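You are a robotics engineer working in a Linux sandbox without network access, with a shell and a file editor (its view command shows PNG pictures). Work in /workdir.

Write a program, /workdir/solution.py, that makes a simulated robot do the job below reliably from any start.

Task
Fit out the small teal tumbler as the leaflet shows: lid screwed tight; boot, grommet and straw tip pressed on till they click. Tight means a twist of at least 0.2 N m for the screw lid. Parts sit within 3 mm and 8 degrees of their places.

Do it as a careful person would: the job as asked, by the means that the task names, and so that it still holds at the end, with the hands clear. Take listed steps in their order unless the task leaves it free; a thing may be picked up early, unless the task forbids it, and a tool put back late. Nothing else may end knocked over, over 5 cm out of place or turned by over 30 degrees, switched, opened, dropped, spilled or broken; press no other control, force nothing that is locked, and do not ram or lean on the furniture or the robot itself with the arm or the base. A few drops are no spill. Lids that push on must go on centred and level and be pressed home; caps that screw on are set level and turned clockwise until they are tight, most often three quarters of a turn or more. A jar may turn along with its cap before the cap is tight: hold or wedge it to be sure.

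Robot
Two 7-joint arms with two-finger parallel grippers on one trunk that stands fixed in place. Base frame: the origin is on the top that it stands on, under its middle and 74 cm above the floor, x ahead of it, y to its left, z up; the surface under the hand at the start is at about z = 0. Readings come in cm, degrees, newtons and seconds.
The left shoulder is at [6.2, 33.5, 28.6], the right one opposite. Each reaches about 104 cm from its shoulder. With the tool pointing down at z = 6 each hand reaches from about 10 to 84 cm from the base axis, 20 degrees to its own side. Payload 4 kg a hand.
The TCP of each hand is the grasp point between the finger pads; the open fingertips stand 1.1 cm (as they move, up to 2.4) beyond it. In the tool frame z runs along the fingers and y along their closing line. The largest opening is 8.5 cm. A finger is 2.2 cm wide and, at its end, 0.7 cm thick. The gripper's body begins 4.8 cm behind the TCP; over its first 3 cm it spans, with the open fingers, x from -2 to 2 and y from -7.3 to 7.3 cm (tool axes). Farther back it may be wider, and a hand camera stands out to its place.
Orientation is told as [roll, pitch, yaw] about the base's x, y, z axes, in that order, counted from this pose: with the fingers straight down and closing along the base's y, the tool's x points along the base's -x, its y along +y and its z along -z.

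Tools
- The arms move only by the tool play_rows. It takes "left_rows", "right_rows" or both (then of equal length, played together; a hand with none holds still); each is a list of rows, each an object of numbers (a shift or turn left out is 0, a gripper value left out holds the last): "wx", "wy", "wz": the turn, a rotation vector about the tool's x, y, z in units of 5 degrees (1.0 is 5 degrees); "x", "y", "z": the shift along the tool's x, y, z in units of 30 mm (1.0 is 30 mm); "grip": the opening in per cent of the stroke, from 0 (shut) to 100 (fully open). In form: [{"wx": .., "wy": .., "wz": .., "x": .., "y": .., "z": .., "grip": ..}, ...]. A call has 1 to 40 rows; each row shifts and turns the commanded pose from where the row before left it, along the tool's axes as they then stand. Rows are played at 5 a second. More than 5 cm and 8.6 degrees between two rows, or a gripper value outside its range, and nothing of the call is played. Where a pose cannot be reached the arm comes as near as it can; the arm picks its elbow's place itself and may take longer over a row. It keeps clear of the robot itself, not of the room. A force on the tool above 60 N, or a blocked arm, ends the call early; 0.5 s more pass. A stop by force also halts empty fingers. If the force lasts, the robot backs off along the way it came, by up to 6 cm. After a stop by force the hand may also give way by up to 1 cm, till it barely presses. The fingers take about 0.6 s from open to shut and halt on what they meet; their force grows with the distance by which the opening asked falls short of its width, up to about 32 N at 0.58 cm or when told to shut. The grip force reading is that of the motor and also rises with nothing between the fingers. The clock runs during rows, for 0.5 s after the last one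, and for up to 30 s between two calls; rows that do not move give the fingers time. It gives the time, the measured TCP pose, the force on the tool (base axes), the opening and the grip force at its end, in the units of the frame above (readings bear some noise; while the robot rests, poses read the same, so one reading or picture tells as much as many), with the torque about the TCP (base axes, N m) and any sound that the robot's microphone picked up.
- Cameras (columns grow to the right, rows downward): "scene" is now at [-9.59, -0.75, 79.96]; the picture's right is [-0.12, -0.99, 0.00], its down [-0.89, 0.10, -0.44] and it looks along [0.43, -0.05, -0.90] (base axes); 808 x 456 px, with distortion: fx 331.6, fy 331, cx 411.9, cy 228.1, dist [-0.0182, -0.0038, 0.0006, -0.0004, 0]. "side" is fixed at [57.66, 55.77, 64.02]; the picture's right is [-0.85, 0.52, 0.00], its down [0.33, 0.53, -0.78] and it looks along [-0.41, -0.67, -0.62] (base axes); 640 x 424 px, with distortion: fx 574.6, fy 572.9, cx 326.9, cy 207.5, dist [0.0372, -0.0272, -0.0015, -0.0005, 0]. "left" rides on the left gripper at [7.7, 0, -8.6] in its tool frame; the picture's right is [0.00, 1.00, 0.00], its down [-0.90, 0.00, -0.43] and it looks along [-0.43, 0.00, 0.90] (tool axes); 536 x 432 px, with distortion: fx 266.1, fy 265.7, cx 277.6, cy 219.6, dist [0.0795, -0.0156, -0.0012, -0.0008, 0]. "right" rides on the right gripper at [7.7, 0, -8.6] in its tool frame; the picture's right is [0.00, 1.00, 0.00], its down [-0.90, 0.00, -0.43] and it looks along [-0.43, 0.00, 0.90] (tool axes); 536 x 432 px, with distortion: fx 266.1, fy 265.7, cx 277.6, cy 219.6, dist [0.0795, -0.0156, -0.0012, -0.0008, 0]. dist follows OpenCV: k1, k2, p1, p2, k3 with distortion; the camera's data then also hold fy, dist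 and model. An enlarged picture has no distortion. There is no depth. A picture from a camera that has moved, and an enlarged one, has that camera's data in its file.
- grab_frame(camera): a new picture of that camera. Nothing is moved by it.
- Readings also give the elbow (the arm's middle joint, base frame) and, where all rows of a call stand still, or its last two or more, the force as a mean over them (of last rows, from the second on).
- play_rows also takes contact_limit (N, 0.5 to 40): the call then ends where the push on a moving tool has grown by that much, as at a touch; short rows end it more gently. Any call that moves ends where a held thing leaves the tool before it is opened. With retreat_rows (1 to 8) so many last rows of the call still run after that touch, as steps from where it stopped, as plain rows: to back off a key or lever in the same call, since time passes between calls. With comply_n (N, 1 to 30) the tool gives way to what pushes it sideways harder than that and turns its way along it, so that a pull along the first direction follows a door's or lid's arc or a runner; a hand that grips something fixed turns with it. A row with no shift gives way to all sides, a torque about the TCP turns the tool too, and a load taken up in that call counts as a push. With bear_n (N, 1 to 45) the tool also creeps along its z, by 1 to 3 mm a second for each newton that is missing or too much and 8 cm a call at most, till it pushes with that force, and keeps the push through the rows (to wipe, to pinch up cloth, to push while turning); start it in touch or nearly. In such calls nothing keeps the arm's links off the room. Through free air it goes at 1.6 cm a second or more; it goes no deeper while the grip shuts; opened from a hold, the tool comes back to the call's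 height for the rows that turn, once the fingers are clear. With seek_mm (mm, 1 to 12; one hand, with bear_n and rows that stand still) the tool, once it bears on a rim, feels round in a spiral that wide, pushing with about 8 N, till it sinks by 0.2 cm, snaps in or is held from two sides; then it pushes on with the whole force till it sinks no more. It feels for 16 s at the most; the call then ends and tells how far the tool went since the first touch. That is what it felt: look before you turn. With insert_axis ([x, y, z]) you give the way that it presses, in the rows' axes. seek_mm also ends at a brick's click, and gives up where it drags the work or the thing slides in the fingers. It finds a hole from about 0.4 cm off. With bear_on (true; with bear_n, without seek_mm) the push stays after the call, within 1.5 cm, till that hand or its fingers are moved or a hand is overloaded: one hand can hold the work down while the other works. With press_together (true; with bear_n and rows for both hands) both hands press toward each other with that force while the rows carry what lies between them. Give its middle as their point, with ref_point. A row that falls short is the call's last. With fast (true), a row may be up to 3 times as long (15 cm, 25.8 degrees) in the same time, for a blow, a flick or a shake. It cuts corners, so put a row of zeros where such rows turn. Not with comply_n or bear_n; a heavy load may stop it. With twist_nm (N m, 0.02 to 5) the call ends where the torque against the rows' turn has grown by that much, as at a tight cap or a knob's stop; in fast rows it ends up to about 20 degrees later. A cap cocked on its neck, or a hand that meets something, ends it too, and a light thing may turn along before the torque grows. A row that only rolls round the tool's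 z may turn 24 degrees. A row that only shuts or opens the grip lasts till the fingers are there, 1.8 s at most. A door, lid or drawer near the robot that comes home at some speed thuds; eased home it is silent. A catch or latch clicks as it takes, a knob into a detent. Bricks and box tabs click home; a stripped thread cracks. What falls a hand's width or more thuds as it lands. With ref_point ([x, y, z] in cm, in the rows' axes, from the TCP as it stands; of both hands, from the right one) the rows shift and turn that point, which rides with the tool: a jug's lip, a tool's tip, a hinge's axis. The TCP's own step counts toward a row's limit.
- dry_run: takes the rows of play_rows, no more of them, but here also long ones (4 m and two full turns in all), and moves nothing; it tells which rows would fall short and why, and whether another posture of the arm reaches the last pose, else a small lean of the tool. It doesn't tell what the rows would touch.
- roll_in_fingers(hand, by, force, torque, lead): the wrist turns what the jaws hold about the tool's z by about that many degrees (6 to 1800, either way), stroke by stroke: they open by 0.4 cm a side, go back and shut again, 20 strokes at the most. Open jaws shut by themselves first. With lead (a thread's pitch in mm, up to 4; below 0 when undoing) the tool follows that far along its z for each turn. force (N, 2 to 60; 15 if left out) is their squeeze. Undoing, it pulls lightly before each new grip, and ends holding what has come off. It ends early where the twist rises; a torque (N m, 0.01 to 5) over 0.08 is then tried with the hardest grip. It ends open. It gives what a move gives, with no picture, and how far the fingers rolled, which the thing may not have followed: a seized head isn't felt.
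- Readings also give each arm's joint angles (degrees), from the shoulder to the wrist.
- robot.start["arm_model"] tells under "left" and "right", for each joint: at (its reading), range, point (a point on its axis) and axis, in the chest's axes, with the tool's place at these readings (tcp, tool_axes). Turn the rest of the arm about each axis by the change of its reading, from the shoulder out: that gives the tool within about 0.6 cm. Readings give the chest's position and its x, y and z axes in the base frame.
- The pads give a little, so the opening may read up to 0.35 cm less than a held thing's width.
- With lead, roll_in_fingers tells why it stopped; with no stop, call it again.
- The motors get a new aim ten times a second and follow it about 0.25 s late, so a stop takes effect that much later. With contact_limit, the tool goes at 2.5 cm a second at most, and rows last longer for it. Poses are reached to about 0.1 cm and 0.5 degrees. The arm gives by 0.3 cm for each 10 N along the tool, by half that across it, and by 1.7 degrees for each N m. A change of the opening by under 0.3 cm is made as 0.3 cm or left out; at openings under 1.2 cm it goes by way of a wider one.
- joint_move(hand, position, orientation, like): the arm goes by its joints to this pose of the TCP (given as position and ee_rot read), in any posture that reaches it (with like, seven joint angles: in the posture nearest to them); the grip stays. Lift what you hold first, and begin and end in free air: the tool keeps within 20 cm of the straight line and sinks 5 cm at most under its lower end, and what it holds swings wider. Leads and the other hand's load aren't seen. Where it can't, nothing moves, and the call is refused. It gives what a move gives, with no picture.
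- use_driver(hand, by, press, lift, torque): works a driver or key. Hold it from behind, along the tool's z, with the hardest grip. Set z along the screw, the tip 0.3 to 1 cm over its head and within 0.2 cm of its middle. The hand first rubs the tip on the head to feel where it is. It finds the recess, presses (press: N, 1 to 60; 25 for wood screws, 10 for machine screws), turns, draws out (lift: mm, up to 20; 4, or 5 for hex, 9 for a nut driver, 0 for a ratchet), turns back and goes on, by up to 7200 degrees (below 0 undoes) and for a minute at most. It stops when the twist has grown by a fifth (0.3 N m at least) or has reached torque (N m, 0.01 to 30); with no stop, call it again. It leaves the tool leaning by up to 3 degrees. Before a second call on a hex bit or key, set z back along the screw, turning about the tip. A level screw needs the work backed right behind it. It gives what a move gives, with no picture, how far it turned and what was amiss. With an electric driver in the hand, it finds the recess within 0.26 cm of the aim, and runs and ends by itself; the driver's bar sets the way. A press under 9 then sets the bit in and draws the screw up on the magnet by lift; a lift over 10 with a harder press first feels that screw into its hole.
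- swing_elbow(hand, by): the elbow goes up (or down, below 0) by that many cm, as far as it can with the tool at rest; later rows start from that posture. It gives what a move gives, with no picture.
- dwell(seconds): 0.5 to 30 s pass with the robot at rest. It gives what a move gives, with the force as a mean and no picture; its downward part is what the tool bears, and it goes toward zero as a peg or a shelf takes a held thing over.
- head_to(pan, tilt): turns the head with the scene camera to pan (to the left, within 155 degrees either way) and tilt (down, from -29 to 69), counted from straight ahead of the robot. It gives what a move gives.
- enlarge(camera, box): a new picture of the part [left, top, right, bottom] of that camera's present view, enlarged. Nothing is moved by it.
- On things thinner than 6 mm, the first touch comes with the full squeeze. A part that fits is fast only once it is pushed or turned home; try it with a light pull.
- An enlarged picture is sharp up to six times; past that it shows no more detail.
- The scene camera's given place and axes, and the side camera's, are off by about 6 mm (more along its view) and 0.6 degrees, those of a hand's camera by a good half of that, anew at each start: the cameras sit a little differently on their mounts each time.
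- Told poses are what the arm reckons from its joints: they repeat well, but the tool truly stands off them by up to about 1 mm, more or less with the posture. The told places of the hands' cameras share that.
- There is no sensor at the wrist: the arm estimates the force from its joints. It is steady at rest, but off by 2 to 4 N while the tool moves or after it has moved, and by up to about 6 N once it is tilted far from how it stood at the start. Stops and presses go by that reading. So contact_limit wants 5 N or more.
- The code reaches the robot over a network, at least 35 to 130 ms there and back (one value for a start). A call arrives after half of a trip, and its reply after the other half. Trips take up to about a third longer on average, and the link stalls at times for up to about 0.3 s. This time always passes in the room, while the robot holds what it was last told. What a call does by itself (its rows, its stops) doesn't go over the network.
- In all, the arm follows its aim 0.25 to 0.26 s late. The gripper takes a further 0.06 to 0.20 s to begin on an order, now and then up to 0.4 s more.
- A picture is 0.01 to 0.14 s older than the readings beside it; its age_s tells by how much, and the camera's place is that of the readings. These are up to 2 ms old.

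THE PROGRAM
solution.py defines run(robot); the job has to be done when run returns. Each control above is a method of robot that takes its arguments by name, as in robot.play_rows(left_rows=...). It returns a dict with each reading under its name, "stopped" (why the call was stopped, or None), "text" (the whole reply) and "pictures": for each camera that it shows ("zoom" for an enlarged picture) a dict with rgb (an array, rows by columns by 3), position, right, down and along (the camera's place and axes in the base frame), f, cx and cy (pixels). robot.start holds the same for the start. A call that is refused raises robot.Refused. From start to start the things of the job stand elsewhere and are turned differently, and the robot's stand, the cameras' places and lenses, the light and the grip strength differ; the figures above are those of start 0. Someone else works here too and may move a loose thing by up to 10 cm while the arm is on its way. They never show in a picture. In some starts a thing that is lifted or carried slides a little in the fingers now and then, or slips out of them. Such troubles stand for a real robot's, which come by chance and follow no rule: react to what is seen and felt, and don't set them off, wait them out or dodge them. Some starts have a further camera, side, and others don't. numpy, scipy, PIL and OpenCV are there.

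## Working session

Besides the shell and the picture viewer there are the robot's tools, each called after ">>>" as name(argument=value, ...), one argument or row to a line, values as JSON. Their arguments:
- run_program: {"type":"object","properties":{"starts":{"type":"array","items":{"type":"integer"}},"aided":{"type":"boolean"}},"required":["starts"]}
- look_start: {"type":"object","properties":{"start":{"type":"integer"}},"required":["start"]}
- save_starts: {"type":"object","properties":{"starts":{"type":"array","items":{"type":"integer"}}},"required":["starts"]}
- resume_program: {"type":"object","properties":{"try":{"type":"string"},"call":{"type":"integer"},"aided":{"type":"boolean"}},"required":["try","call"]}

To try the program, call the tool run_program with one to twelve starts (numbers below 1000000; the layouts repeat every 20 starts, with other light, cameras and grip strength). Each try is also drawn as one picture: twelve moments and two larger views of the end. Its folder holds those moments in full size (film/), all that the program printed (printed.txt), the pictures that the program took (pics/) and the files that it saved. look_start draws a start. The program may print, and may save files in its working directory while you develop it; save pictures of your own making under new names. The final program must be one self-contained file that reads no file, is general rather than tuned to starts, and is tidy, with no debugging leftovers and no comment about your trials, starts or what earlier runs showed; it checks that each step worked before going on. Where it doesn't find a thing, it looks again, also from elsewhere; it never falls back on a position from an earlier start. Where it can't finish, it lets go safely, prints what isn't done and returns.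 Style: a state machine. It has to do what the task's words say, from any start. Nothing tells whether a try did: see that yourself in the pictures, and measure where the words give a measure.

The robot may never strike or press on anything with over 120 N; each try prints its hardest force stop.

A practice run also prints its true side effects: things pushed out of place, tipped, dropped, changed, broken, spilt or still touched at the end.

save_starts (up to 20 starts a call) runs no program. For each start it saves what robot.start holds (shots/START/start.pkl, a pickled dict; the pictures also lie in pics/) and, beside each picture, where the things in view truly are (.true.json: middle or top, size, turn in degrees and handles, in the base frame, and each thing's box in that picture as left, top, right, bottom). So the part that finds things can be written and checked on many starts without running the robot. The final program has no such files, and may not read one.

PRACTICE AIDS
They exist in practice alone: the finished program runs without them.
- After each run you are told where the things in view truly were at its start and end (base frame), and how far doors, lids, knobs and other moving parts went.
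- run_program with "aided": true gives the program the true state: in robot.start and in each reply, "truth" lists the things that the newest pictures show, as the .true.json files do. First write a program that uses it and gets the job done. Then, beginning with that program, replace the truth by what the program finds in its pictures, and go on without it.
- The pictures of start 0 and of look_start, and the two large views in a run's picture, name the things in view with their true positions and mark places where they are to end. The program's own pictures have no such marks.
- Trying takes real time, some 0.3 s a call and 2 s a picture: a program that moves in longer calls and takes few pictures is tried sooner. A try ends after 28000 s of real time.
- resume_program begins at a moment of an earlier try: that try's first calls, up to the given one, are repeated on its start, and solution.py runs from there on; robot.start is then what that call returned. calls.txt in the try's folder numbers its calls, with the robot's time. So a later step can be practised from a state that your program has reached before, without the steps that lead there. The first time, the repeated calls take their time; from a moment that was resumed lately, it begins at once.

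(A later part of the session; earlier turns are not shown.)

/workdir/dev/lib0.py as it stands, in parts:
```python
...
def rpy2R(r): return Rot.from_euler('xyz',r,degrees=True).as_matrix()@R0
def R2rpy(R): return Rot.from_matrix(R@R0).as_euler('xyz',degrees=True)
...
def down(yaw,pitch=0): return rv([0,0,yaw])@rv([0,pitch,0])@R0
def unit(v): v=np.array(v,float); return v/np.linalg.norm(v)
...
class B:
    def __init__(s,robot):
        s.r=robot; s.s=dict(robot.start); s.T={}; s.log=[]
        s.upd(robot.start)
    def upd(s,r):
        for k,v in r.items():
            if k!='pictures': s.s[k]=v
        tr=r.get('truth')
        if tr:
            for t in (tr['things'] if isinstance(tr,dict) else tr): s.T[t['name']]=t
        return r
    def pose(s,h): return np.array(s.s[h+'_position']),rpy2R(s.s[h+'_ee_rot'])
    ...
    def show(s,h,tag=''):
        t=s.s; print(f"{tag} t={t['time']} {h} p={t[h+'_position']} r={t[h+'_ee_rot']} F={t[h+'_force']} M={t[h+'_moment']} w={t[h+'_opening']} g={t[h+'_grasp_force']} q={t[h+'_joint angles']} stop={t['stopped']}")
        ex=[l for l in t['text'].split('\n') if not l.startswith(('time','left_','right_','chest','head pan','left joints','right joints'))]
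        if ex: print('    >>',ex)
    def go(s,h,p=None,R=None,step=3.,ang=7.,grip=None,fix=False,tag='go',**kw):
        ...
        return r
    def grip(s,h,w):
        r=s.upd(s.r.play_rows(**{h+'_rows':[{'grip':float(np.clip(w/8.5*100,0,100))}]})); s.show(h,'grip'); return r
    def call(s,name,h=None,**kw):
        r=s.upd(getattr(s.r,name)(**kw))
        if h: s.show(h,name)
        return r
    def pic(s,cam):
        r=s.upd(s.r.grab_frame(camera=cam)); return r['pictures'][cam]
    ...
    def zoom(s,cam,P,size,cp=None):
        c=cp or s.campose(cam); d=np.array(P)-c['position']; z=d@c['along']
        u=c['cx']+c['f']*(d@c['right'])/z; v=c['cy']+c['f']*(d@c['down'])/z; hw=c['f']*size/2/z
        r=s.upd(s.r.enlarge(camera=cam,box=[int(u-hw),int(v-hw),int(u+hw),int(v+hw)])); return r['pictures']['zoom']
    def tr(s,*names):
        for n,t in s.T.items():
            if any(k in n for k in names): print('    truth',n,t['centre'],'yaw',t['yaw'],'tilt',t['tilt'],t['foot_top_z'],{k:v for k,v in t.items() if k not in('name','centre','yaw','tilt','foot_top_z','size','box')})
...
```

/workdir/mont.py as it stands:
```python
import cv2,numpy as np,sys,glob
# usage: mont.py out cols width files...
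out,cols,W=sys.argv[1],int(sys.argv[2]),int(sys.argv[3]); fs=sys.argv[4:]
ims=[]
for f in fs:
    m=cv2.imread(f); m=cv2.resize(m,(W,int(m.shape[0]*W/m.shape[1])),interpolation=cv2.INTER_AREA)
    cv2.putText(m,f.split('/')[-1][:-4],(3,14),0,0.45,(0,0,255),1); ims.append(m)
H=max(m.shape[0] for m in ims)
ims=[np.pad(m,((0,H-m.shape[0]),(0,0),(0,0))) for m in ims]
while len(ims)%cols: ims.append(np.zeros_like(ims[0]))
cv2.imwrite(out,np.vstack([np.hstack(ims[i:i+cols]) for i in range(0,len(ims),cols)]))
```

View /workdir/w/a.png

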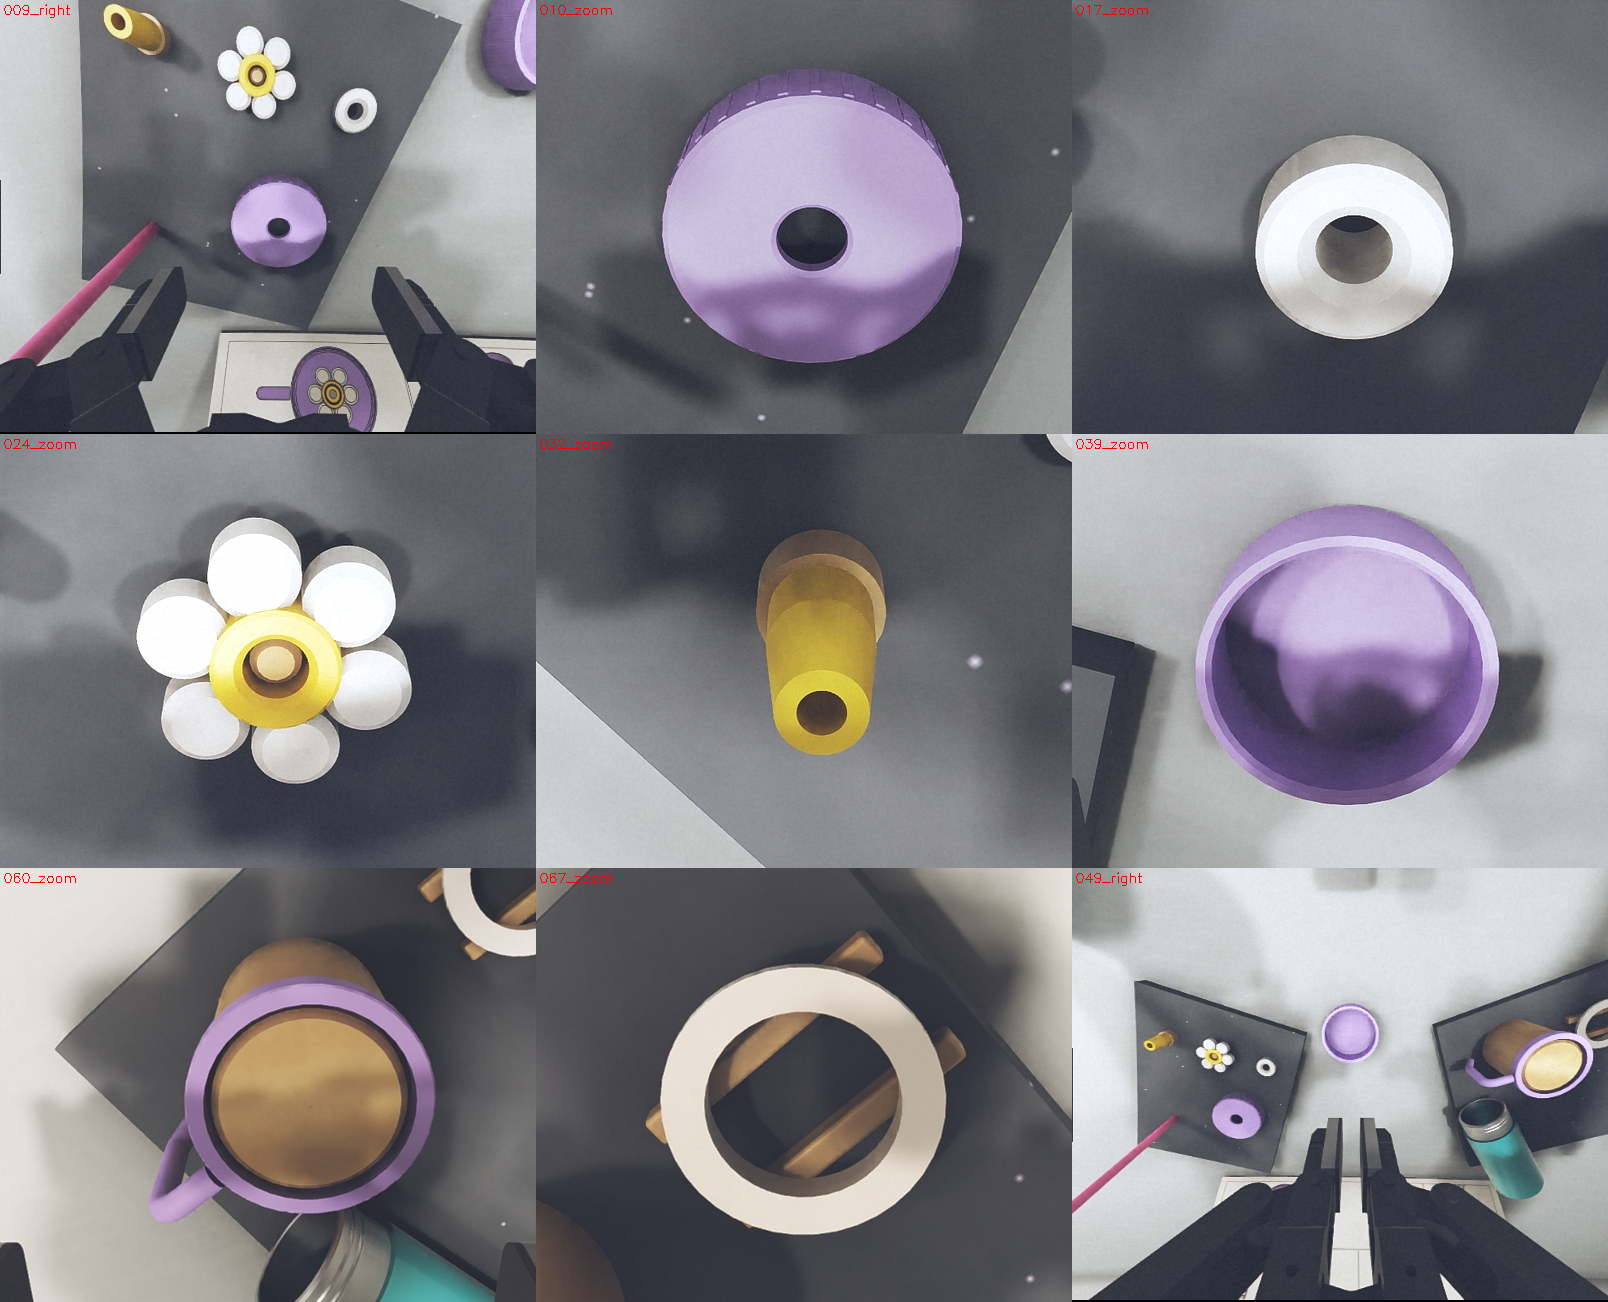

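```bash
cd /workdir; python3 -c "
import pickle,numpy as np,sys
sys.path.insert(0,'dev')
from lib0 import *
np.set_printoptions(precision=3,suppress=True,linewidth=200)
for i in range(0,20,2):
    s=pickle.load(open(f'shots/{i}/start.pkl','rb'))
    for h in ('left','right'):
        c=s['pictures'][h]; p=np.array(s[h+'_position']); R=rpy2R(s[h+'_ee_rot'])
        print(i,h,R.T@(c['position']-p),R.T@c['along'],R.T@c['right'],c['f'],c['cx'],c['cy'],c['rgb'].shape,s[h+'_joint angles'])
    c=s['pictures']['scene']; print('   scene',c['f'],c['cx'],c['cy'],c['rgb'].shape)
"
cat > dev/e2.py <<'EOF'
def run(robot):
    b=B(robot); h='left'
    def row(**k):
        b.call('play_rows',left_rows=[{a:v/3 if a in 'xyz' else v/5 for a,v in k.items()}]); print(k,b.s['left_position'],b.s['left_ee_rot'],b.s['left_force'],b.s['left_moment'])
    b.go(h,[25,0,25],down(0))
    for i in range(3): row(x=0)
    for i in range(8): row(x=0.03)
    for i in range(8): row(x=-0.03)
    for i in range(5): row(y=0.05)
    for i in range(5): row(y=-0.05)
    for i in range(4): row(z=0.3)
    for i in range(4): row(z=-0.3)
    for i in range(4): row(wy=0.3)
    b.call('dwell',h,seconds=2)
    r=b.call('joint_move',h,hand=h,position=[25,0,25],orientation=[0,0,0])
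    r=b.call('joint_move',h,hand=h,position=[25,0,25],orientation=[0,0,0])
    r=b.call('joint_move',h,hand=h,position=[25,0,25],orientation=[0,0,-90],like=[60,20,0,110,0,50,100])
    r=b.call('joint_move',h,hand=h,position=[30,30,35],orientation=[0,0,-90],like=[0,0,0,110,0,60,90])
    r=robot.dry_run(left_rows=[{'z':9}]); print(r)
    r=robot.dry_run(left_rows=[{'z':1}]); print(r)
EOF
cat dev/lib0.py dev/e2.py > solution.py
```

```text
0 left [ 7.795  0.052 -8.527] [-0.429  0.     0.903] [0.003 1.    0.001] 266.1 277.6 219.6 (432, 536, 3) [23.3, 28.6, -19.7, 80.0, 9.6, 73.0, 136.1]
0 right [ 7.69  0.08 -8.66] [-0.429 -0.     0.903] [0.001 1.    0.001] 266.1 277.6 219.6 (432, 536, 3) [118.4, -31.7, 72.2, 101.6, 30.0, 89.1, 130.4]
   scene 331.6 411.9 228.1 (456, 808, 3)
2 left [ 7.74 -0.06 -8.51] [-0.431 -0.002  0.902] [-0.001  1.     0.002] 266.1 277.6 219.6 (432, 536, 3) [55.3, 27.5, 7.0, 79.2, -3.4, 73.5, 131.9]
2 right [ 7.765  0.03  -8.694] [-0.431 -0.001  0.902] [-0.002  1.     0.001] 266.1 277.6 219.6 (432, 536, 3) [7.7, 10.5, 40.4, 99.6, -7.2, 72.4, -145.6]
   scene 334.3 411.9 228.1 (456, 808, 3)
4 left [ 7.7  -0.04 -8.58] [-0.428  0.002  0.904] [ 0.001  1.    -0.002] 266.1 277.6 219.6 (432, 536, 3) [42.8, 25.4, -7.3, 86.4, 3.4, 68.4, 129.3]
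4 right [ 7.72 -0.06 -8.65] [-0.428  0.002  0.904] [ 0.001  1.    -0.001] 266.1 277.6 219.6 (432, 536, 3) [2.0, 23.8, 45.1, 77.8, -16.6, 85.1, -138.0]
   scene 395.9 411.9 228.1 (456, 808, 3)
6 left [ 7.59  0.   -8.54] [-0.429  0.001  0.903] [0.003 1.    0.001] 266.1 277.6 219.6 (432, 536, 3) [48.4, 23.1, -0.5, 70.0, 0.2, 86.9, 131.1]
6 right [ 7.64 -0.06 -8.64] [-0.429  0.002  0.903] [ 0.003  1.    -0.001] 266.1 277.6 219.6 (432, 536, 3) [-9.6, 29.3, 31.5, 81.0, -15.5, 74.0, -137.9]
   scene 323.6 411.9 228.1 (456, 808, 3)
8 left [ 7.72  0.06 -8.51] [-0.429 -0.     0.903] [0.002 1.    0.001] 266.1 277.6 219.6 (432, 536, 3) [13.6, 35.2, -27.3, 63.8, 15.4, 84.4, 142.0]
8 right [ 7.645  0.053 -8.687] [-0.43  -0.     0.903] [0.    1.    0.001] 266.1 277.6 219.6 (432, 536, 3) [-41.5, 32.2, -77.3, 89.8, 31.5, 83.5, 142.4]
   scene 318.2 411.9 228.1 (456, 808, 3)
10 left [ 7.61   0.013 -8.54 ] [-0.43  -0.001  0.903] [-0.     1.     0.001] 266.1 277.6 219.6 (432, 536, 3) [20.2, 36.9, -21.4, 56.3, 12.7, 88.9, 142.0]
10 right [ 7.68 -0.04 -8.64] [-0.431  0.001  0.902] [ 0.001  1.    -0.001] 266.1 277.6 219.6 (432, 536, 3) [-46.2, 34.6, -86.1, 88.4, 34.5, 89.1, 140.4]
   scene 309.9 411.9 228.1 (456, 808, 3)
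12 left [ 7.63   0.053 -8.53 ] [-0.43   0.001  0.903] [ 0.001  1.    -0.001] 266.1 277.6 219.6 (432, 536, 3) [24.7, 12.7, -18.0, 86.5, 3.9, 81.4, 137.0]
12 right [ 7.64 -0.02 -8.66] [-0.431  0.001  0.902] [ 0.001  1.    -0.001] 266.1 277.6 219.6 (432, 536, 3) [-40.6, 31.0, -78.9, 83.4, 30.4, 90.0, 143.5]
   scene 317.8 411.9 228.1 (456, 808, 3)
14 left [ 7.77   0.014 -8.49 ] [-0.431 -0.     0.902] [-0.001  1.     0.   ] 266.1 277.6 219.6 (432, 536, 3) [32.1, 21.8, 63.8, 88.2, -19.6, 82.2, -147.3]
14 right [ 7.73  0.03 -8.67] [-0.431 -0.     0.903] [0. 1. 0.] 266.1 277.6 219.6 (432, 536, 3) [16.8, 23.4, -22.9, 79.8, 9.1, 78.6, 140.2]
   scene 340.6 411.9 228.1 (456, 808, 3)
16 left [ 7.64 -0.03 -8.51] [-0.43   0.001  0.903] [ 0.002  1.    -0.   ] 266.1 277.6 219.6 (432, 536, 3) [24.8, 13.3, -18.4, 87.5, 4.2, 79.9, 136.5]
16 right [ 7.68  -0.061 -8.65 ] [-0.43  -0.001  0.903] [0.    1.    0.001] 266.1 277.6 219.6 (432, 536, 3) [-41.4, 32.3, -80.5, 84.7, 31.7, 89.4, 142.2]
   scene 351.8 411.9 228.1 (456, 808, 3)
18 left [ 7.58 -0.05 -8.52] [-0.43  -0.001  0.903] [0.    1.    0.001] 266.1 277.6 219.6 (432, 536, 3) [12.8, 35.2, -26.5, 68.4, 15.2, 79.6, 142.2]
18 right [ 7.66 -0.06 -8.66] [-0.43   0.     0.903] [0.001 1.    0.   ] 266.1 277.6 219.6 (432, 536, 3) [-49.1, 45.1, -90.9, 101.6, 45.6, 82.4, 130.1]
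   scene 345.0 411.9 228.1 (456, 808, 3)
```

>>> run_program(
  starts=[0],
)

```text
start 0: the program ran to its end; ended at 54 s after 49 calls; force stops 0; side effects: none; picture: runs/004_start0/film.png
truly, at the start (base frame, cm): silicone boot middle [21.5, -1.5, 1.3], turned -82.0 degrees; ring handle middle [23.3, 15.6, 5.9], turned -69.0 degrees; seal ring middle [20.3, 25.0, 2.9], turned -69.0 degrees; drinking straw middle [32.9, -24.4, 9.1], turned -108.0 degrees; daisy topper middle [23.8, -16.8, 3.2], turned -108.0 degrees; small teal tumbler middle [35.5, 17.6, 4.6], turned -57.0 degrees; screw lid middle [32.1, -15.8, 2.8], turned -73.0 degrees; straw grommet middle [25.4, -11.6, 2.0], turned -108.0 degrees; straw tip middle [22.1, -22.1, 3.9], turned -108.0 degrees; tumbler leaflet middle [54.3, -0.3, 13.3], turned -91.0 degrees; cup parts board middle [27.6, 21.1, 4.6], turned -69.0 degrees; lid parts board middle [29.5, -18.6, 1.7], turned -108.0 degrees
truly, at the end (base frame, cm): silicone boot middle [21.5, -1.5, 1.3], turned -82.0 degrees; ring handle middle [23.3, 15.6, 5.9], turned -69.0 degrees; seal ring middle [20.3, 25.0, 2.9], turned -69.0 degrees; drinking straw middle [32.9, -24.4, 9.1], turned -108.0 degrees; daisy topper middle [23.8, -16.8, 3.2], turned -108.0 degrees; small teal tumbler middle [35.5, 17.6, 4.6], turned -57.0 degrees; screw lid middle [32.1, -15.8, 2.8], turned -73.0 degrees; straw grommet middle [25.4, -11.6, 2.0], turned -108.0 degrees; straw tip middle [22.1, -22.1, 3.9], turned -108.0 degrees; lid parts board middle [29.5, -18.6, 1.7], turned -108.0 degrees; cup parts board middle [27.6, 21.1, 4.6], turned -69.0 degrees; tumbler leaflet middle [54.3, -0.3, 13.3], turned -91.0 degrees
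-0.1] [1.7, 0.5, 1.9] [0.05, 0.25, 0.13]
{'y': -0.05} [25.01, 0.21, 24.96] [0.0, 0.0, -0.1] [1.4, 0.5, 1.8] [0.06, 0.22, 0.12]
{'y': -0.05} [25.0, 0.11, 24.96] [0.0, 0.0, -0.1] [1.2, 1.6, 2.2] [-0.31, 0.22, -0.11]
{'y': -0.05} [25.0, 0.12, 24.96] [0.0, 0.0, -0.1] [1.3, 1.9, 2.2] [-0.34, 0.22, -0.09]
{'y': -0.05} [25.0, -0.01, 24.97] [0.0, 0.0, -0.1] [0.6, 2.0, 2.2] [-0.48, 0.1, -0.17]
{'z': 0.3} [24.99, 0.01, 24.71] [0.0, 0.0, -0.1] [0.3, 1.6, 1.6] [-0.2, 0.17, 0.08]
{'z': 0.3} [24.99, 0.05, 24.39] [0.0, 0.0, -0.1] [-1.2, 0.6, 0.2] [-0.01, -0.16, 0.21]
{'z': 0.3} [25.0, -0.01, 24.12] [0.0, 0.0, -0.1] [0.5, 0.3, 1.1] [-0.03, 0.12, 0.26]
{'z': 0.3} [25.0, -0.0, 23.79] [0.0, 0.0, -0.1] [-0.6, 1.8, 1.7] [-0.32, 0.07, 0.06]
{'z': -0.3} [25.0, 0.02, 24.12] [-0.1, 0.0, -0.1] [0.3, 2.1, 1.0] [-0.39, 0.11, 0.02]
{'z': -0.3} [24.98, 0.03, 24.43] [0.0, 0.0, -0.1] [2.3, 2.0, 0.0] [-0.35, 0.59, -0.07]
{'z': -0.3} [25.01, -0.02, 24.73] [-0.1, -0.1, -0.1] [0.5, 2.2, -0.3] [-0.34, 0.13, -0.08]
{'z': -0.3} [25.0, 0.01, 25.01] [-0.1, 0.0, -0.1] [0.7, 3.1, 0.7] [-0.34, 0.25, -0.25]
{'wy': 0.3} [24.99, 0.02, 25.0] [0.0, 0.5, -0.1] [-0.5, 1.9, 0.4] [-0.3, 0.21, -0.05]
{'wy': 0.3} [25.0, 0.02, 24.99] [0.0, 0.5, -0.1] [-0.7, 1.9, 0.4] [-0.3, 0.19, -0.05]
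{'wy': 0.3} [25.02, 0.03, 24.99] [0.1, 1.0, -0.1] [0.3, 2.0, 0.2] [-0.3, 0.03, -0.05]
{'wy': 0.3} [25.01, 0.02, 24.99] [0.1, 1.0, -0.1] [0.3, 1.9, 0.2] [-0.29, 0.02, -0.05]
dwell t=36.7 left p=[25.01, 0.02, 25.0] r=[0.1, 1.0, -0.1] F=[0.1, 1.8, 0.2] M=[-0.27, 0.0, -0.04] w=8.53 g=0.0 q=[37.6, 15.9, -27.5, 101.0, 7.1, 65.5, 112.9] stop=None
joint_move t=37.6 left p=[25.0, 0.01, 24.99] r=[-0.1, -0.1, -0.2] F=[-0.2, 2.5, 0.0] M=[-0.32, 0.04, 0.03] w=8.53 g=0.0 q=[38.2, 15.4, -27.4, 101.5, 7.8, 64.8, 112.1] stop=None
joint_move t=38.4 left p=[24.99, 0.02, 25.0] r=[-0.1, 0.0, -0.1] F=[-0.3, 2.5, 0.1] M=[-0.31, 0.02, 0.03] w=8.53 g=0.1 q=[38.2, 15.4, -27.4, 101.5, 7.8, 64.8, 112.0] stop=None
joint_move t=42.3 left p=[25.05, -0.0, 25.03] r=[0.1, 0.1, -89.9] F=[0.2, 4.0, 0.6] M=[-0.57, -0.14, -0.24] w=8.53 g=0.1 q=[9.7, 34.1, -78.7, 100.5, 34.7, 75.1, 173.6] stop=None
joint_move t=53.8 left p=[30.02, 29.98, 35.02] r=[0.2, -0.1, -90.2] F=[1.7, 1.1, 1.3] M=[-0.1, 0.32, 0.18] w=8.53 g=0.0 q=[-101.0, -40.0, -50.3, 105.9, -30.4, 100.6, -37.6] stop=None
{'stopped': None, 'text': 'every row is in reach', 'every row is in reach': '', 'pictures': {}}
{'stopped': None, 'text': 'every row is in reach', 'every row is in reach': '', 'pictures': {}}
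```

```bash
cd /workdir; cut -c1-700 runs/004_start0/printed.txt
```

```text
go t=2.2 left p=[24.93, 0.02, 25.0] r=[0.0, -0.2, -0.1] F=[1.2, 0.6, 0.7] M=[0.16, 0.49, 0.06] w=8.53 g=0.1 q=[38.5, 15.4, -27.2, 101.7, 7.9, 64.7, 111.9] stop=None
{'x': 0} [24.98, 0.03, 25.0] [0.0, 0.0, -0.1] [1.4, 0.5, 0.7] [0.17, 0.51, 0.07]
{'x': 0} [24.99, 0.01, 24.96] [0.0, 0.0, -0.1] [1.5, 0.6, 0.6] [0.16, 0.53, 0.06]
{'x': 0} [24.99, 0.01, 24.97] [0.0, 0.0, -0.1] [1.2, 0.6, 0.7] [0.15, 0.48, 0.06]
{'x': 0.03} [24.99, 0.01, 24.97] [0.0, 0.0, -0.1] [1.5, 0.7, 0.7] [0.15, 0.53, 0.07]
{'x': 0.03} [24.99, 0.01, 24.97] [0.0, 0.0, -0.1] [1.3, 0.6, 0.7] [0.15, 0.51, 0.06]
{'x': 0.03} [24.87, 0.02, 24.95] [0.0, 0.0, -0.1] [0.9, 1.7, 0.0] [0.19, 0.36, -0.11]
{'x': 0.03} [24.89, 0.02, 24.96] [0.0, 0.0, -0.1] [1.2, 1.7, -0.1] [0.19, 0.41, -0.12]
{'x': 0.03} [24.89, 0.02, 24.95] [0.0, 0.0, -0.1] [1.1, 1.8, -0.2] [0.19, 0.39, -0.12]
{'x': 0.03} [24.81, 0.06, 24.98] [0.0, 0.0, -0.1] [0.7, 1.1, 0.2] [0.19, 0.35, -0.02]
{'x': 0.03} [24.8, 0.05, 25.0] [0.0, 0.0, -0.1] [0.5, 1.5, 0.6] [0.15, 0.28, -0.06]
{'x': 0.03} [24.8, 0.05, 24.99] [0.0, 0.0, -0.1] [0.7, 1.5, 0.4] [0.14, 0.32, -0.06]
{'x': -0.03} [24.8, 0.05, 24.99] [0.0, 0.0, -0.1] [0.8, 1.6, 0.8] [0.15, 0.32, -0.05]
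{'x': -0.03} [24.8, 0.05, 24.99] [0.0, 0.0, -0.1] [0.6, 1.7, 0.7] [0.11, 0.29, -0.06]
{'x': -0.03} [24.89, -0.0, 24.99] [0.0, 0.0, -0.1] [1.8, 1.9, 0.5] [-0.09, 0.33, 0.01]
{'x': -0.03} [24.88, -0.0, 24.98] [0.0, 0.0, -0.1] [1.8, 1.9, 0.5] [-0.1, 0.33, 0.0]
{'x': -0.03} [24.88, -0.0, 24.98] [0.0, 0.0, -0.1] [1.8, 1.6, 0.5] [-0.07, 0.33, 0.0]
{'x': -0.03} [24.88, -0.0, 24.98] [0.0, 0.0, -0.1] [1.8, 1.8, 0.5] [-0.08, 0.34, 0.0]
{'x': -0.03} [24.99, -0.0, 24.96] [0.0, 0.0, -0.1] [2.7, 1.5, 0.6] [0.06, 0.24, 0.17]
{'x': -0.03} [24.98, -0.0, 24.95] [0.0, 0.0, -0.1] [2.6, 1.6, 0.6] [0.04, 0.23, 0.18]
{'y': 0.05} [24.98, -0.0, 24.96] [0.0, 0.0, -0.1] [2.6, 1.4, 0.7] [0.08, 0.21, 0.18]
{'y': 0.05} [25.0, 0.13, 24.98] [0.0, 0.0, -0.1] [1.0, 1.9, 1.0] [-0.22, 0.11, 0.03]
{'y': 0.05} [25.0, 0.12, 24.99] [0.0, 0.0, -0.1] [0.8, 1.9, 1.1] [-0.22, 0.08, 0.03]
{'y': 0.05} [25.01, 0.22, 24.96] [0.0, 0.0, -0.1] [1.5, 0.6, 1.7] [0.04, 0.23, 0.13]
{'y': 0.05} [25.01, 0.21, 24.97] [0.0, 0.0, -0.1] [1.7, 0.7, 1.6] [0.03, 0.26, 0.13]
{'y': -0.05} [25.01, 0.21, 24.96] [0.0, 0.0, -0.1] [1.7, 0.5, 1.9] [0.05, 0.25, 0.13]
{'y': -0.05} [25.01, 0.21, 24.96] [0.0, 0.0, -0.1] [1.4, 0.5, 1.8] [0.06, 0.22, 0.12]
{'y': -0.05} [25.0, 0.11, 24.96] [0.0, 0.0, -0.1] [1.2, 1.6, 2.2] [-0.31, 0.22, -0.11]
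{'y': -0.05} [25.0, 0.12, 24.96] [0.0, 0.0, -0.1] [1.3, 1.9, 2.2] [-0.34, 0.22, -0.09]
{'y': -0.05} [25.0, -0.01, 24.97] [0.0, 0.0, -0.1] [0.6, 2.0, 2.2] [-0.48, 0.1, -0.17]
{'z': 0.3} [24.99, 0.01, 24.71] [0.0, 0.0, -0.1] [0.3, 1.6, 1.6] [-0.2, 0.17, 0.08]
{'z': 0.3} [24.99, 0.05, 24.39] [0.0, 0.0, -0.1] [-1.2, 0.6, 0.2] [-0.01, -0.16, 0.21]
{'z': 0.3} [25.0, -0.01, 24.12] [0.0, 0.0, -0.1] [0.5, 0.3, 1.1] [-0.03, 0.12, 0.26]
{'z': 0.3} [25.0, -0.0, 23.79] [0.0, 0.0, -0.1] [-0.6, 1.8, 1.7] [-0.32, 0.07, 0.06]
{'z': -0.3} [25.0, 0.02, 24.12] [-0.1, 0.0, -0.1] [0.3, 2.1, 1.0] [-0.39, 0.11, 0.02]
{'z': -0.3} [24.98, 0.03, 24.43] [0.0, 0.0, -0.1] [2.3, 2.0, 0.0] [-0.35, 0.59, -0.07]
{'z': -0.3} [25.01, -0.02, 24.73] [-0.1, -0.1, -0.1] [0.5, 2.2, -0.3] [-0.34, 0.13, -0.08]
{'z': -0.3} [25.0, 0.01, 25.01] [-0.1, 0.0, -0.1] [0.7, 3.1, 0.7] [-0.34, 0.25, -0.25]
{'wy': 0.3} [24.99, 0.02, 25.0] [0.0, 0.5, -0.1] [-0.5, 1.9, 0.4] [-0.3, 0.21, -0.05]
{'wy': 0.3} [25.0, 0.02, 24.99] [0.0, 0.5, -0.1] [-0.7, 1.9, 0.4] [-0.3, 0.19, -0.05]
{'wy': 0.3} [25.02, 0.03, 24.99] [0.1, 1.0, -0.1] [0.3, 2.0, 0.2] [-0.3, 0.03, -0.05]
{'wy': 0.3} [25.01, 0.02, 24.99] [0.1, 1.0, -0.1] [0.3, 1.9, 0.2] [-0.29, 0.02, -0.05]
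dwell t=36.7 left p=[25.01, 0.02, 25.0] r=[0.1, 1.0, -0.1] F=[0.1, 1.8, 0.2] M=[-0.27, 0.0, -0.04] w=8.53 g=0.0 q=[37.6, 15.9, -27.5, 101.0, 7.1, 65.5, 112.9] stop=None
joint_move t=37.6 left p=[25.0, 0.01, 24.99] r=[-0.1, -0.1, -0.2] F=[-0.2, 2.5, 0.0] M=[-0.32, 0.04, 0.03] w=8.53 g=0.0 q=[38.2, 15.4, -27.4, 101.5, 7.8, 64.8, 112.1] stop=None
joint_move t=38.4 left p=[24.99, 0.02, 25.0] r=[-0.1, 0.0, -0.1] F=[-0.3, 2.5, 0.1] M=[-0.31, 0.02, 0.03] w=8.53 g=0.1 q=[38.2, 15.4, -27.4, 101.5, 7.8, 64.8, 112.0] stop=None
joint_move t=42.3 left p=[25.05, -0.0, 25.03] r=[0.1, 0.1, -89.9] F=[0.2, 4.0, 0.6] M=[-0.57, -0.14, -0.24] w=8.53 g=0.1 q=[9.7, 34.1, -78.7, 100.5, 34.7, 75.1, 173.6] stop=None
joint_move t=53.8 left p=[30.02, 29.98, 35.02] r=[0.2, -0.1, -90.2] F=[1.7, 1.1, 1.3] M=[-0.1, 0.32, 0.18] w=8.53 g=0.0 q=[-101.0, -40.0, -50.3, 105.9, -30.4, 100.6, -37.6] stop=None
{'stopped': None, 'text': 'every row is in reach', 'every row is in reach': '', 'pictures': {}}
{'stopped': None, 'text': 'every row is in reach', 'every row is in reach': '', 'pictures': {}}
```

```bash
cd /workdir; python3 - <<'EOF'
s=open('dev/lib0.py').read()
s=s.replace("s.upd(robot.start)\n","s.upd(robot.start); s.aim={h:s.pose(h) for h in('left','right')}\n")
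old=s[s.index("    def go("):s.index("    def grip(")]
new='''    def go(s,h,p=None,R=None,step=3.,ang=7.,grip=None,tag='go',hold=1,quiet=False,**kw):
        p0,Ra=s.aim[h]; p=p0 if p is None else np.array(p,float); R=Ra if R is None else R
        rows=s.rows(p0,Ra,p,R,step,ang)+[{'x':0.}]*hold
        if grip is not None: rows[0]['grip']=float(np.clip(grip/8.5*100,0,100))
        for i in range(0,len(rows),40):
            r=s.upd(s.r.play_rows(**{h+'_rows':rows[i:i+40]},**kw))
            if r['stopped']: break
        s.aim[h]=(p,R)
        if r['stopped'] or 'out of reach' in r['text'] or 'bear_n' in kw: s.sync(h)
        if not quiet or r['stopped'] or 'out of reach' in r['text']: s.show(h,tag)
        return r
    def sync(s,h): s.aim[h]=s.pose(h)
    def rel(s,h,d,**kw): return s.go(h,s.aim[h][0]+np.array(d),None,**kw)
    def jm(s,h,p,R,like=None):
        kw={'like':list(like)} if like is not None else {}
        r=s.call('joint_move',h,hand=h,position=[float(x) for x in p],orientation=[float(x) for x in R2rpy(R)],**kw); s.aim[h]=(np.array(p,float),R); return r
'''
s=s.replace(old,new)
s+='''
def frame(z,x):
    z=unit(z); x=unit(np.array(x,float)-z*(np.array(x)@z)); return np.column_stack([x,np.cross(z,x),z])
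'''
open('dev/lib0.py','w').write(s)
EOF
cat > dev/e3.py <<'EOF'
def run(robot):
    b=B(robot); L,Rr='left','right'
    c=b.c('small teal tumbler'); az=np.radians(-57-90); a=np.array([np.cos(az),np.sin(az),0])
    b.go(L,[32,15,28],down(100),quiet=True); b.go(L,[c[0],c[1],24],down(213),quiet=True)
    g=c-a*1.0
    b.go(L,g+[0,0,9]); b.pic(L); b.go(L,g+[0,0,0.8]); b.grip(L,0); b.pic(L)
    b.rel(L,[0,0,16]); b.pic('scene'); b.tr('tumbler')
    a2=unit([0,-1,1]); zl=unit([0,-1,-1]); RL=frame(zl,-a2); C=np.array([26,3,20.])
    b.go(L,C-a2*1.0-zl*0.8,RL)
    RR=frame(-a2,[-1,0,0]); mouth=C+a2*6.35
    b.go(Rr,mouth+a2*9,RR); b.pic(Rr); b.zoom(Rr,mouth,10); b.pic('side'); b.pic('scene'); b.tr('tumbler')
    b.go(Rr,mouth+a2*0.3); b.grip(Rr,0); b.pic(Rr); b.grip(L,8.5); b.rel(L,-zl*10); b.pic(L)
    bt=b.c('silicone boot')
    b.go(Rr,[bt[0],bt[1],25],down(0)); b.pic(Rr); b.tr('tumbler','boot')
    b.go(L,[24,21,26],frame([0,-1,-0.45],[0,0,1])) if False else None
    b.go(Rr,[bt[0],bt[1],16.5]); b.pic(Rr); b.pic('side'); b.tr('tumbler','boot')
    b.rel(Rr,[0,0,-5],step=0.3,contact_limit=6); b.pic('side'); b.tr('tumbler','boot')
    for i in range(8):
        r=b.rel(Rr,[0,0,-0.2],step=0.2,hold=2)
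        if b.s['right_force'][2]>35 or 'click' in r['text']: break
    b.pic('side'); b.tr('tumbler','boot')
    b.grip(Rr,8.5); b.rel(Rr,[0,0,10]); b.pic(Rr); b.tr('tumbler','boot')
EOF
cat dev/lib0.py dev/e3.py > solution.py
```

```text
(no output)
```

>>> run_program(
  starts=[0],
  aided=true,
)

```text
start 0: the program ran to its end; ended at 48 s after 40 calls; force stops 0; side effects: none; picture: runs/005_start0/film.png
truly, at the start (base frame, cm): silicone boot middle [21.5, -1.5, 1.3], turned -82.0 degrees; ring handle middle [23.3, 15.6, 5.9], turned -69.0 degrees; seal ring middle [20.3, 25.0, 2.9], turned -69.0 degrees; drinking straw middle [32.9, -24.4, 9.1], turned -108.0 degrees; daisy topper middle [23.8, -16.8, 3.2], turned -108.0 degrees; small teal tumbler middle [35.5, 17.6, 4.6], turned -57.0 degrees; screw lid middle [32.1, -15.8, 2.8], turned -73.0 degrees; straw grommet middle [25.4, -11.6, 2.0], turned -108.0 degrees; straw tip middle [22.1, -22.1, 3.9], turned -108.0 degrees; tumbler leaflet middle [54.3, -0.3, 13.3], turned -91.0 degrees; cup parts board middle [27.6, 21.1, 4.6], turned -69.0 degrees; lid parts board middle [29.5, -18.6, 1.7], turned -108.0 degrees
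truly, at the end (base frame, cm): silicone boot middle [21.5, -1.4, 1.3], turned -82.0 degrees; ring handle middle [23.3, 15.6, 5.9], turned -69.0 degrees; seal ring middle [20.3, 25.0, 2.9], turned -69.0 degrees; drinking straw middle [32.9, -24.4, 9.1], turned -108.0 degrees; daisy topper middle [23.8, -16.8, 3.2], turned -108.0 degrees; small teal tumbler middle [21.5, -1.4, 6.8], turned 90.0 degrees; screw lid middle [32.1, -15.8, 2.8], turned -73.0 degrees; straw grommet middle [25.4, -11.6, 2.0], turned -108.0 degrees; straw tip middle [22.1, -22.1, 3.9], turned -108.0 degrees; cup parts board middle [27.6, 21.1, 4.6], turned -69.0 degrees; lid parts board middle [29.5, -18.6, 1.7], turned -108.0 degrees; tumbler leaflet middle [54.3, -0.3, 13.3], turned -91.0 degrees
s on the row's line, as far along as the tool got"]
    truth silicone boot [21.4, -1.6, 1.3] yaw -82.0 tilt 0 [0.0, 2.6] {}
    truth small teal tumbler [21.4, -1.5, 6.9] yaw 89.0 tilt 0 [0.5, 13.3] {}
    truth tumbler leaflet [54.3, -0.3, 13.3] yaw -91.0 tilt 0 [0.0, 26.5] {}
go t=35.9 right p=[21.56, -1.43, 13.59] r=[0.0, 0.3, -0.1] F=[-0.6, -1.7, 5.3] M=[0.16, 0.04, 0.1] w=5.15 g=31.5 q=[107.5, 29.6, 61.5, 119.9, -34.5, 50.7, 154.0] stop=None
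go t=37.1 right p=[21.59, -1.41, 13.58] r=[-0.1, 0.4, -0.1] F=[-1.1, -1.6, 7.9] M=[0.04, 0.06, 0.11] w=5.15 g=31.6 q=[107.3, 29.7, 61.4, 119.8, -34.5, 50.8, 154.0] stop=None
go t=38.3 right p=[21.61, -1.41, 13.57] r=[0.1, 0.1, -0.1] F=[-1.6, -1.3, 12.2] M=[0.05, 0.1, 0.11] w=5.15 g=31.4 q=[107.5, 29.5, 61.4, 120.0, -34.4, 50.3, 153.9] stop=None
go t=39.5 right p=[21.63, -1.36, 13.53] r=[0.2, 0.0, -0.1] F=[-1.4, -1.9, 17.0] M=[0.04, 0.07, 0.11] w=5.15 g=31.6 q=[107.5, 29.5, 61.2, 120.0, -34.5, 50.1, 153.9] stop=None
go t=40.6 right p=[21.65, -1.38, 13.31] r=[0.2, -0.1, -0.2] F=[-2.0, -3.5, 17.6] M=[0.15, -0.01, 0.01] w=5.12 g=31.3 q=[107.3, 29.7, 61.0, 120.3, -34.8, 49.6, 154.0] stop=None
    >> ['heard: snap']
go t=41.8 right p=[21.65, -1.4, 13.24] r=[0.2, 0.0, -0.1] F=[-1.9, -3.4, 19.0] M=[0.18, 0.02, 0.03] w=5.12 g=31.9 q=[107.1, 29.7, 60.7, 120.4, -34.9, 49.5, 154.3] stop=None
go t=43.0 right p=[21.65, -1.42, 12.96] r=[-0.1, 0.0, -0.1] F=[-1.4, -3.1, 19.1] M=[-0.06, 0.19, 0.08] w=5.12 g=31.7 q=[106.8, 30.2, 60.4, 120.4, -35.1, 49.4, 154.4] stop=None
go t=44.2 right p=[21.66, -1.4, 12.96] r=[0.0, 0.0, -0.1] F=[-1.5, -3.1, 23.0] M=[-0.08, 0.23, 0.09] w=5.12 g=31.1 q=[106.7, 30.2, 60.3, 120.4, -35.1, 49.3, 154.4] stop=None
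    truth silicone boot [21.5, -1.4, 1.3] yaw -82.0 tilt 0 [0.0, 2.6] {}
    truth small teal tumbler [21.5, -1.4, 6.7] yaw 90.0 tilt 0 [0.4, 13.1] {}
    truth tumbler leaflet [54.3, -0.3, 13.3] yaw -91.0 tilt 0 [0.0, 26.5] {}
grip t=46.4 right p=[21.64, -1.39, 12.99] r=[0.0, -0.1, -0.1] F=[-0.8, -1.2, -0.5] M=[0.23, 0.02, 0.03] w=8.48 g=0.0 q=[106.7, 30.0, 60.1, 120.4, -34.9, 49.1, 154.1] stop=None
go t=47.9 right p=[21.54, -1.5, 22.03] r=[0.1, -0.1, 0.0] F=[-0.2, -0.1, -0.7] M=[0.03, 0.02, -0.14] w=8.48 g=0.0 q=[117.1, 20.6, 70.3, 112.3, -21.9, 62.2, 142.5] stop=None
    truth silicone boot [21.5, -1.4, 1.3] yaw -82.0 tilt 0 [0.0, 2.6] {}
    truth small teal tumbler [21.5, -1.4, 6.8] yaw 90.0 tilt 0 [0.4, 13.1] {}
    truth tumbler leaflet [54.3, -0.3, 13.3] yaw -91.0 tilt 0 [0.0, 26.5] {}
```

```bash
cd /workdir; cut -c1-330 runs/005_start0/printed.txt | grep -v leaflet | head -26;  d=runs/005_start0/pics; python3 mont.py w/a.png 4 420 $(ls $d/*.png | tail -n +5)
```

```text
go t=9.6 left p=[36.34, 18.13, 13.47] r=[-0.1, -0.2, -146.9] F=[1.4, 2.7, 1.9] M=[-0.24, 0.13, 0.11] w=8.53 g=0.0 q=[30.9, 18.7, 6.4, 121.1, -3.3, 40.6, -55.5] stop=None
go t=11.0 left p=[36.28, 18.18, 5.37] r=[-0.2, -0.1, -146.8] F=[0.3, 0.3, 1.0] M=[0.18, 0.26, 0.35] w=8.53 g=0.0 q=[29.3, 29.9, 4.6, 126.2, -5.7, 24.3, -53.2] stop=None
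grip t=12.7 left p=[36.28, 18.17, 5.39] r=[-0.1, -0.1, -146.8] F=[0.2, 1.3, 1.3] M=[0.05, 0.17, 0.35] w=5.67 g=32.4 q=[29.3, 29.9, 4.7, 126.2, -5.7, 24.4, -53.2] stop=None
go t=14.8 left p=[36.29, 18.18, 21.4] r=[-0.1, -0.2, -146.9] F=[1.3, 0.7, -1.2] M=[0.06, 0.25, 0.01] w=5.67 g=31.3 q=[31.9, 10.5, 7.2, 113.6, -1.7, 56.2, -57.0] stop=None
    truth small teal tumbler [35.5, 17.7, 20.6] yaw -56.0 tilt 90 [17.8, 23.5] {}
go t=17.8 left p=[26.06, 4.26, 19.79] r=[0.1, -45.1, -90.0] F=[2.6, 1.3, 1.7] M=[0.24, 0.44, -0.15] w=5.67 g=31.8 q=[20.9, 10.2, 2.8, 144.2, -81.6, 43.3, -36.8] stop=None
go t=20.2 right p=[26.05, -7.85, 30.92] r=[45.0, 0.1, -0.1] F=[-2.6, -0.7, 0.9] M=[-0.14, -0.29, -0.26] w=8.53 g=0.0 q=[113.6, -45.3, 56.8, 133.0, 19.2, 36.1, 115.3] stop=None
    truth small teal tumbler [25.9, 3.0, 19.9] yaw 89.0 tilt 45 [13.4, 26.5] {}
go t=21.9 right p=[26.02, -1.67, 24.75] r=[45.0, 0.1, -0.1] F=[-2.5, 0.2, 0.4] M=[-0.18, -0.12, -0.28] w=8.53 g=0.1 q=[132.4, -36.6, 78.2, 138.8, 23.5, 14.4, 113.7] stop=None
grip t=23.6 right p=[26.01, -1.72, 24.73] r=[44.9, 0.1, -0.2] F=[-2.8, -1.0, 0.8] M=[0.04, -0.04, -0.23] w=5.15 g=31.9 q=[132.3, -36.5, 78.2, 138.9, 23.5, 14.4, 113.7] stop=None
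grip t=24.9 left p=[26.06, 4.26, 19.78] r=[0.1, -45.1, -90.1] F=[2.0, 1.2, 1.3] M=[0.02, 0.3, -0.18] w=8.53 g=0.0 q=[21.0, 10.2, 2.7, 144.2, -81.5, 43.3, -36.9] stop=None
go t=26.4 left p=[26.02, 11.38, 26.84] r=[0.2, -45.1, -90.1] F=[0.5, 0.4, 0.6] M=[0.04, -0.08, -0.11] w=8.53 g=0.1 q=[10.9, -3.9, 11.5, 138.1, -53.6, 60.3, -55.4] stop=None
go t=29.9 right p=[21.52, -1.5, 25.01] r=[-0.1, 0.3, -0.1] F=[0.4, -0.4, -1.0] M=[0.1, 0.1, -0.04] w=5.15 g=31.7 q=[120.5, 18.9, 74.3, 108.5, -19.8, 67.8, 140.7] stop=None
    truth silicone boot [21.5, -1.5, 1.3] yaw -82.0 tilt 0 [0.0, 2.6] {}
    truth small teal tumbler [21.4, -1.6, 18.3] yaw 89.0 tilt 0 [11.9, 24.6] {}
go t=31.4 right p=[21.58, -1.5, 16.57] r=[-0.1, 0.3, -0.1] F=[-0.5, -0.4, -1.9] M=[0.11, -0.02, 0.08] w=5.15 g=31.9 q=[111.6, 27.0, 66.4, 117.5, -30.6, 55.3, 150.9] stop=None
    truth silicone boot [21.5, -1.5, 1.3] yaw -82.0 tilt 0 [0.0, 2.6] {}
    truth small teal tumbler [21.4, -1.5, 9.8] yaw 89.0 tilt 0 [3.5, 16.2] {}
go t=34.7 right p=[21.54, -1.47, 13.61] r=[0.0, 0.3, -0.1] F=[-0.1, -1.0, 0.5] M=[0.16, -0.01, 0.08] w=5.15 g=31.8 q=[107.7, 29.6, 61.6, 119.9, -34.4, 50.7, 153.9] stop=stopped in row 12 (right hand): the force on the tool changed by as much as was asked; the commanded pose now lies on the row's line, as far along as the tool go
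    >> ["stopped in row 12 (right hand): the force on the tool changed by as much as was asked; the commanded pose now lies on the row's line, as far along as the tool got"]
    truth silicone boot [21.4, -1.6, 1.3] yaw -82.0 tilt 0 [0.0, 2.6] {}
    truth small teal tumbler [21.4, -1.5, 6.9] yaw 89.0 tilt 0 [0.5, 13.3] {}
go t=35.9 right p=[21.56, -1.43, 13.59] r=[0.0, 0.3, -0.1] F=[-0.6, -1.7, 5.3] M=[0.16, 0.04, 0.1] w=5.15 g=31.5 q=[107.5, 29.6, 61.5, 119.9, -34.5, 50.7, 154.0] stop=None
go t=37.1 right p=[21.59, -1.41, 13.58] r=[-0.1, 0.4, -0.1] F=[-1.1, -1.6, 7.9] M=[0.04, 0.06, 0.11] w=5.15 g=31.6 q=[107.3, 29.7, 61.4, 119.8, -34.5, 50.8, 154.0] stop=None
go t=38.3 right p=[21.61, -1.41, 13.57] r=[0.1, 0.1, -0.1] F=[-1.6, -1.3, 12.2] M=[0.05, 0.1, 0.11] w=5.15 g=31.4 q=[107.5, 29.5, 61.4, 120.0, -34.4, 50.3, 153.9] stop=None
go t=39.5 right p=[21.63, -1.36, 13.53] r=[0.2, 0.0, -0.1] F=[-1.4, -1.9, 17.0] M=[0.04, 0.07, 0.11] w=5.15 g=31.6 q=[107.5, 29.5, 61.2, 120.0, -34.5, 50.1, 153.9] stop=None
```

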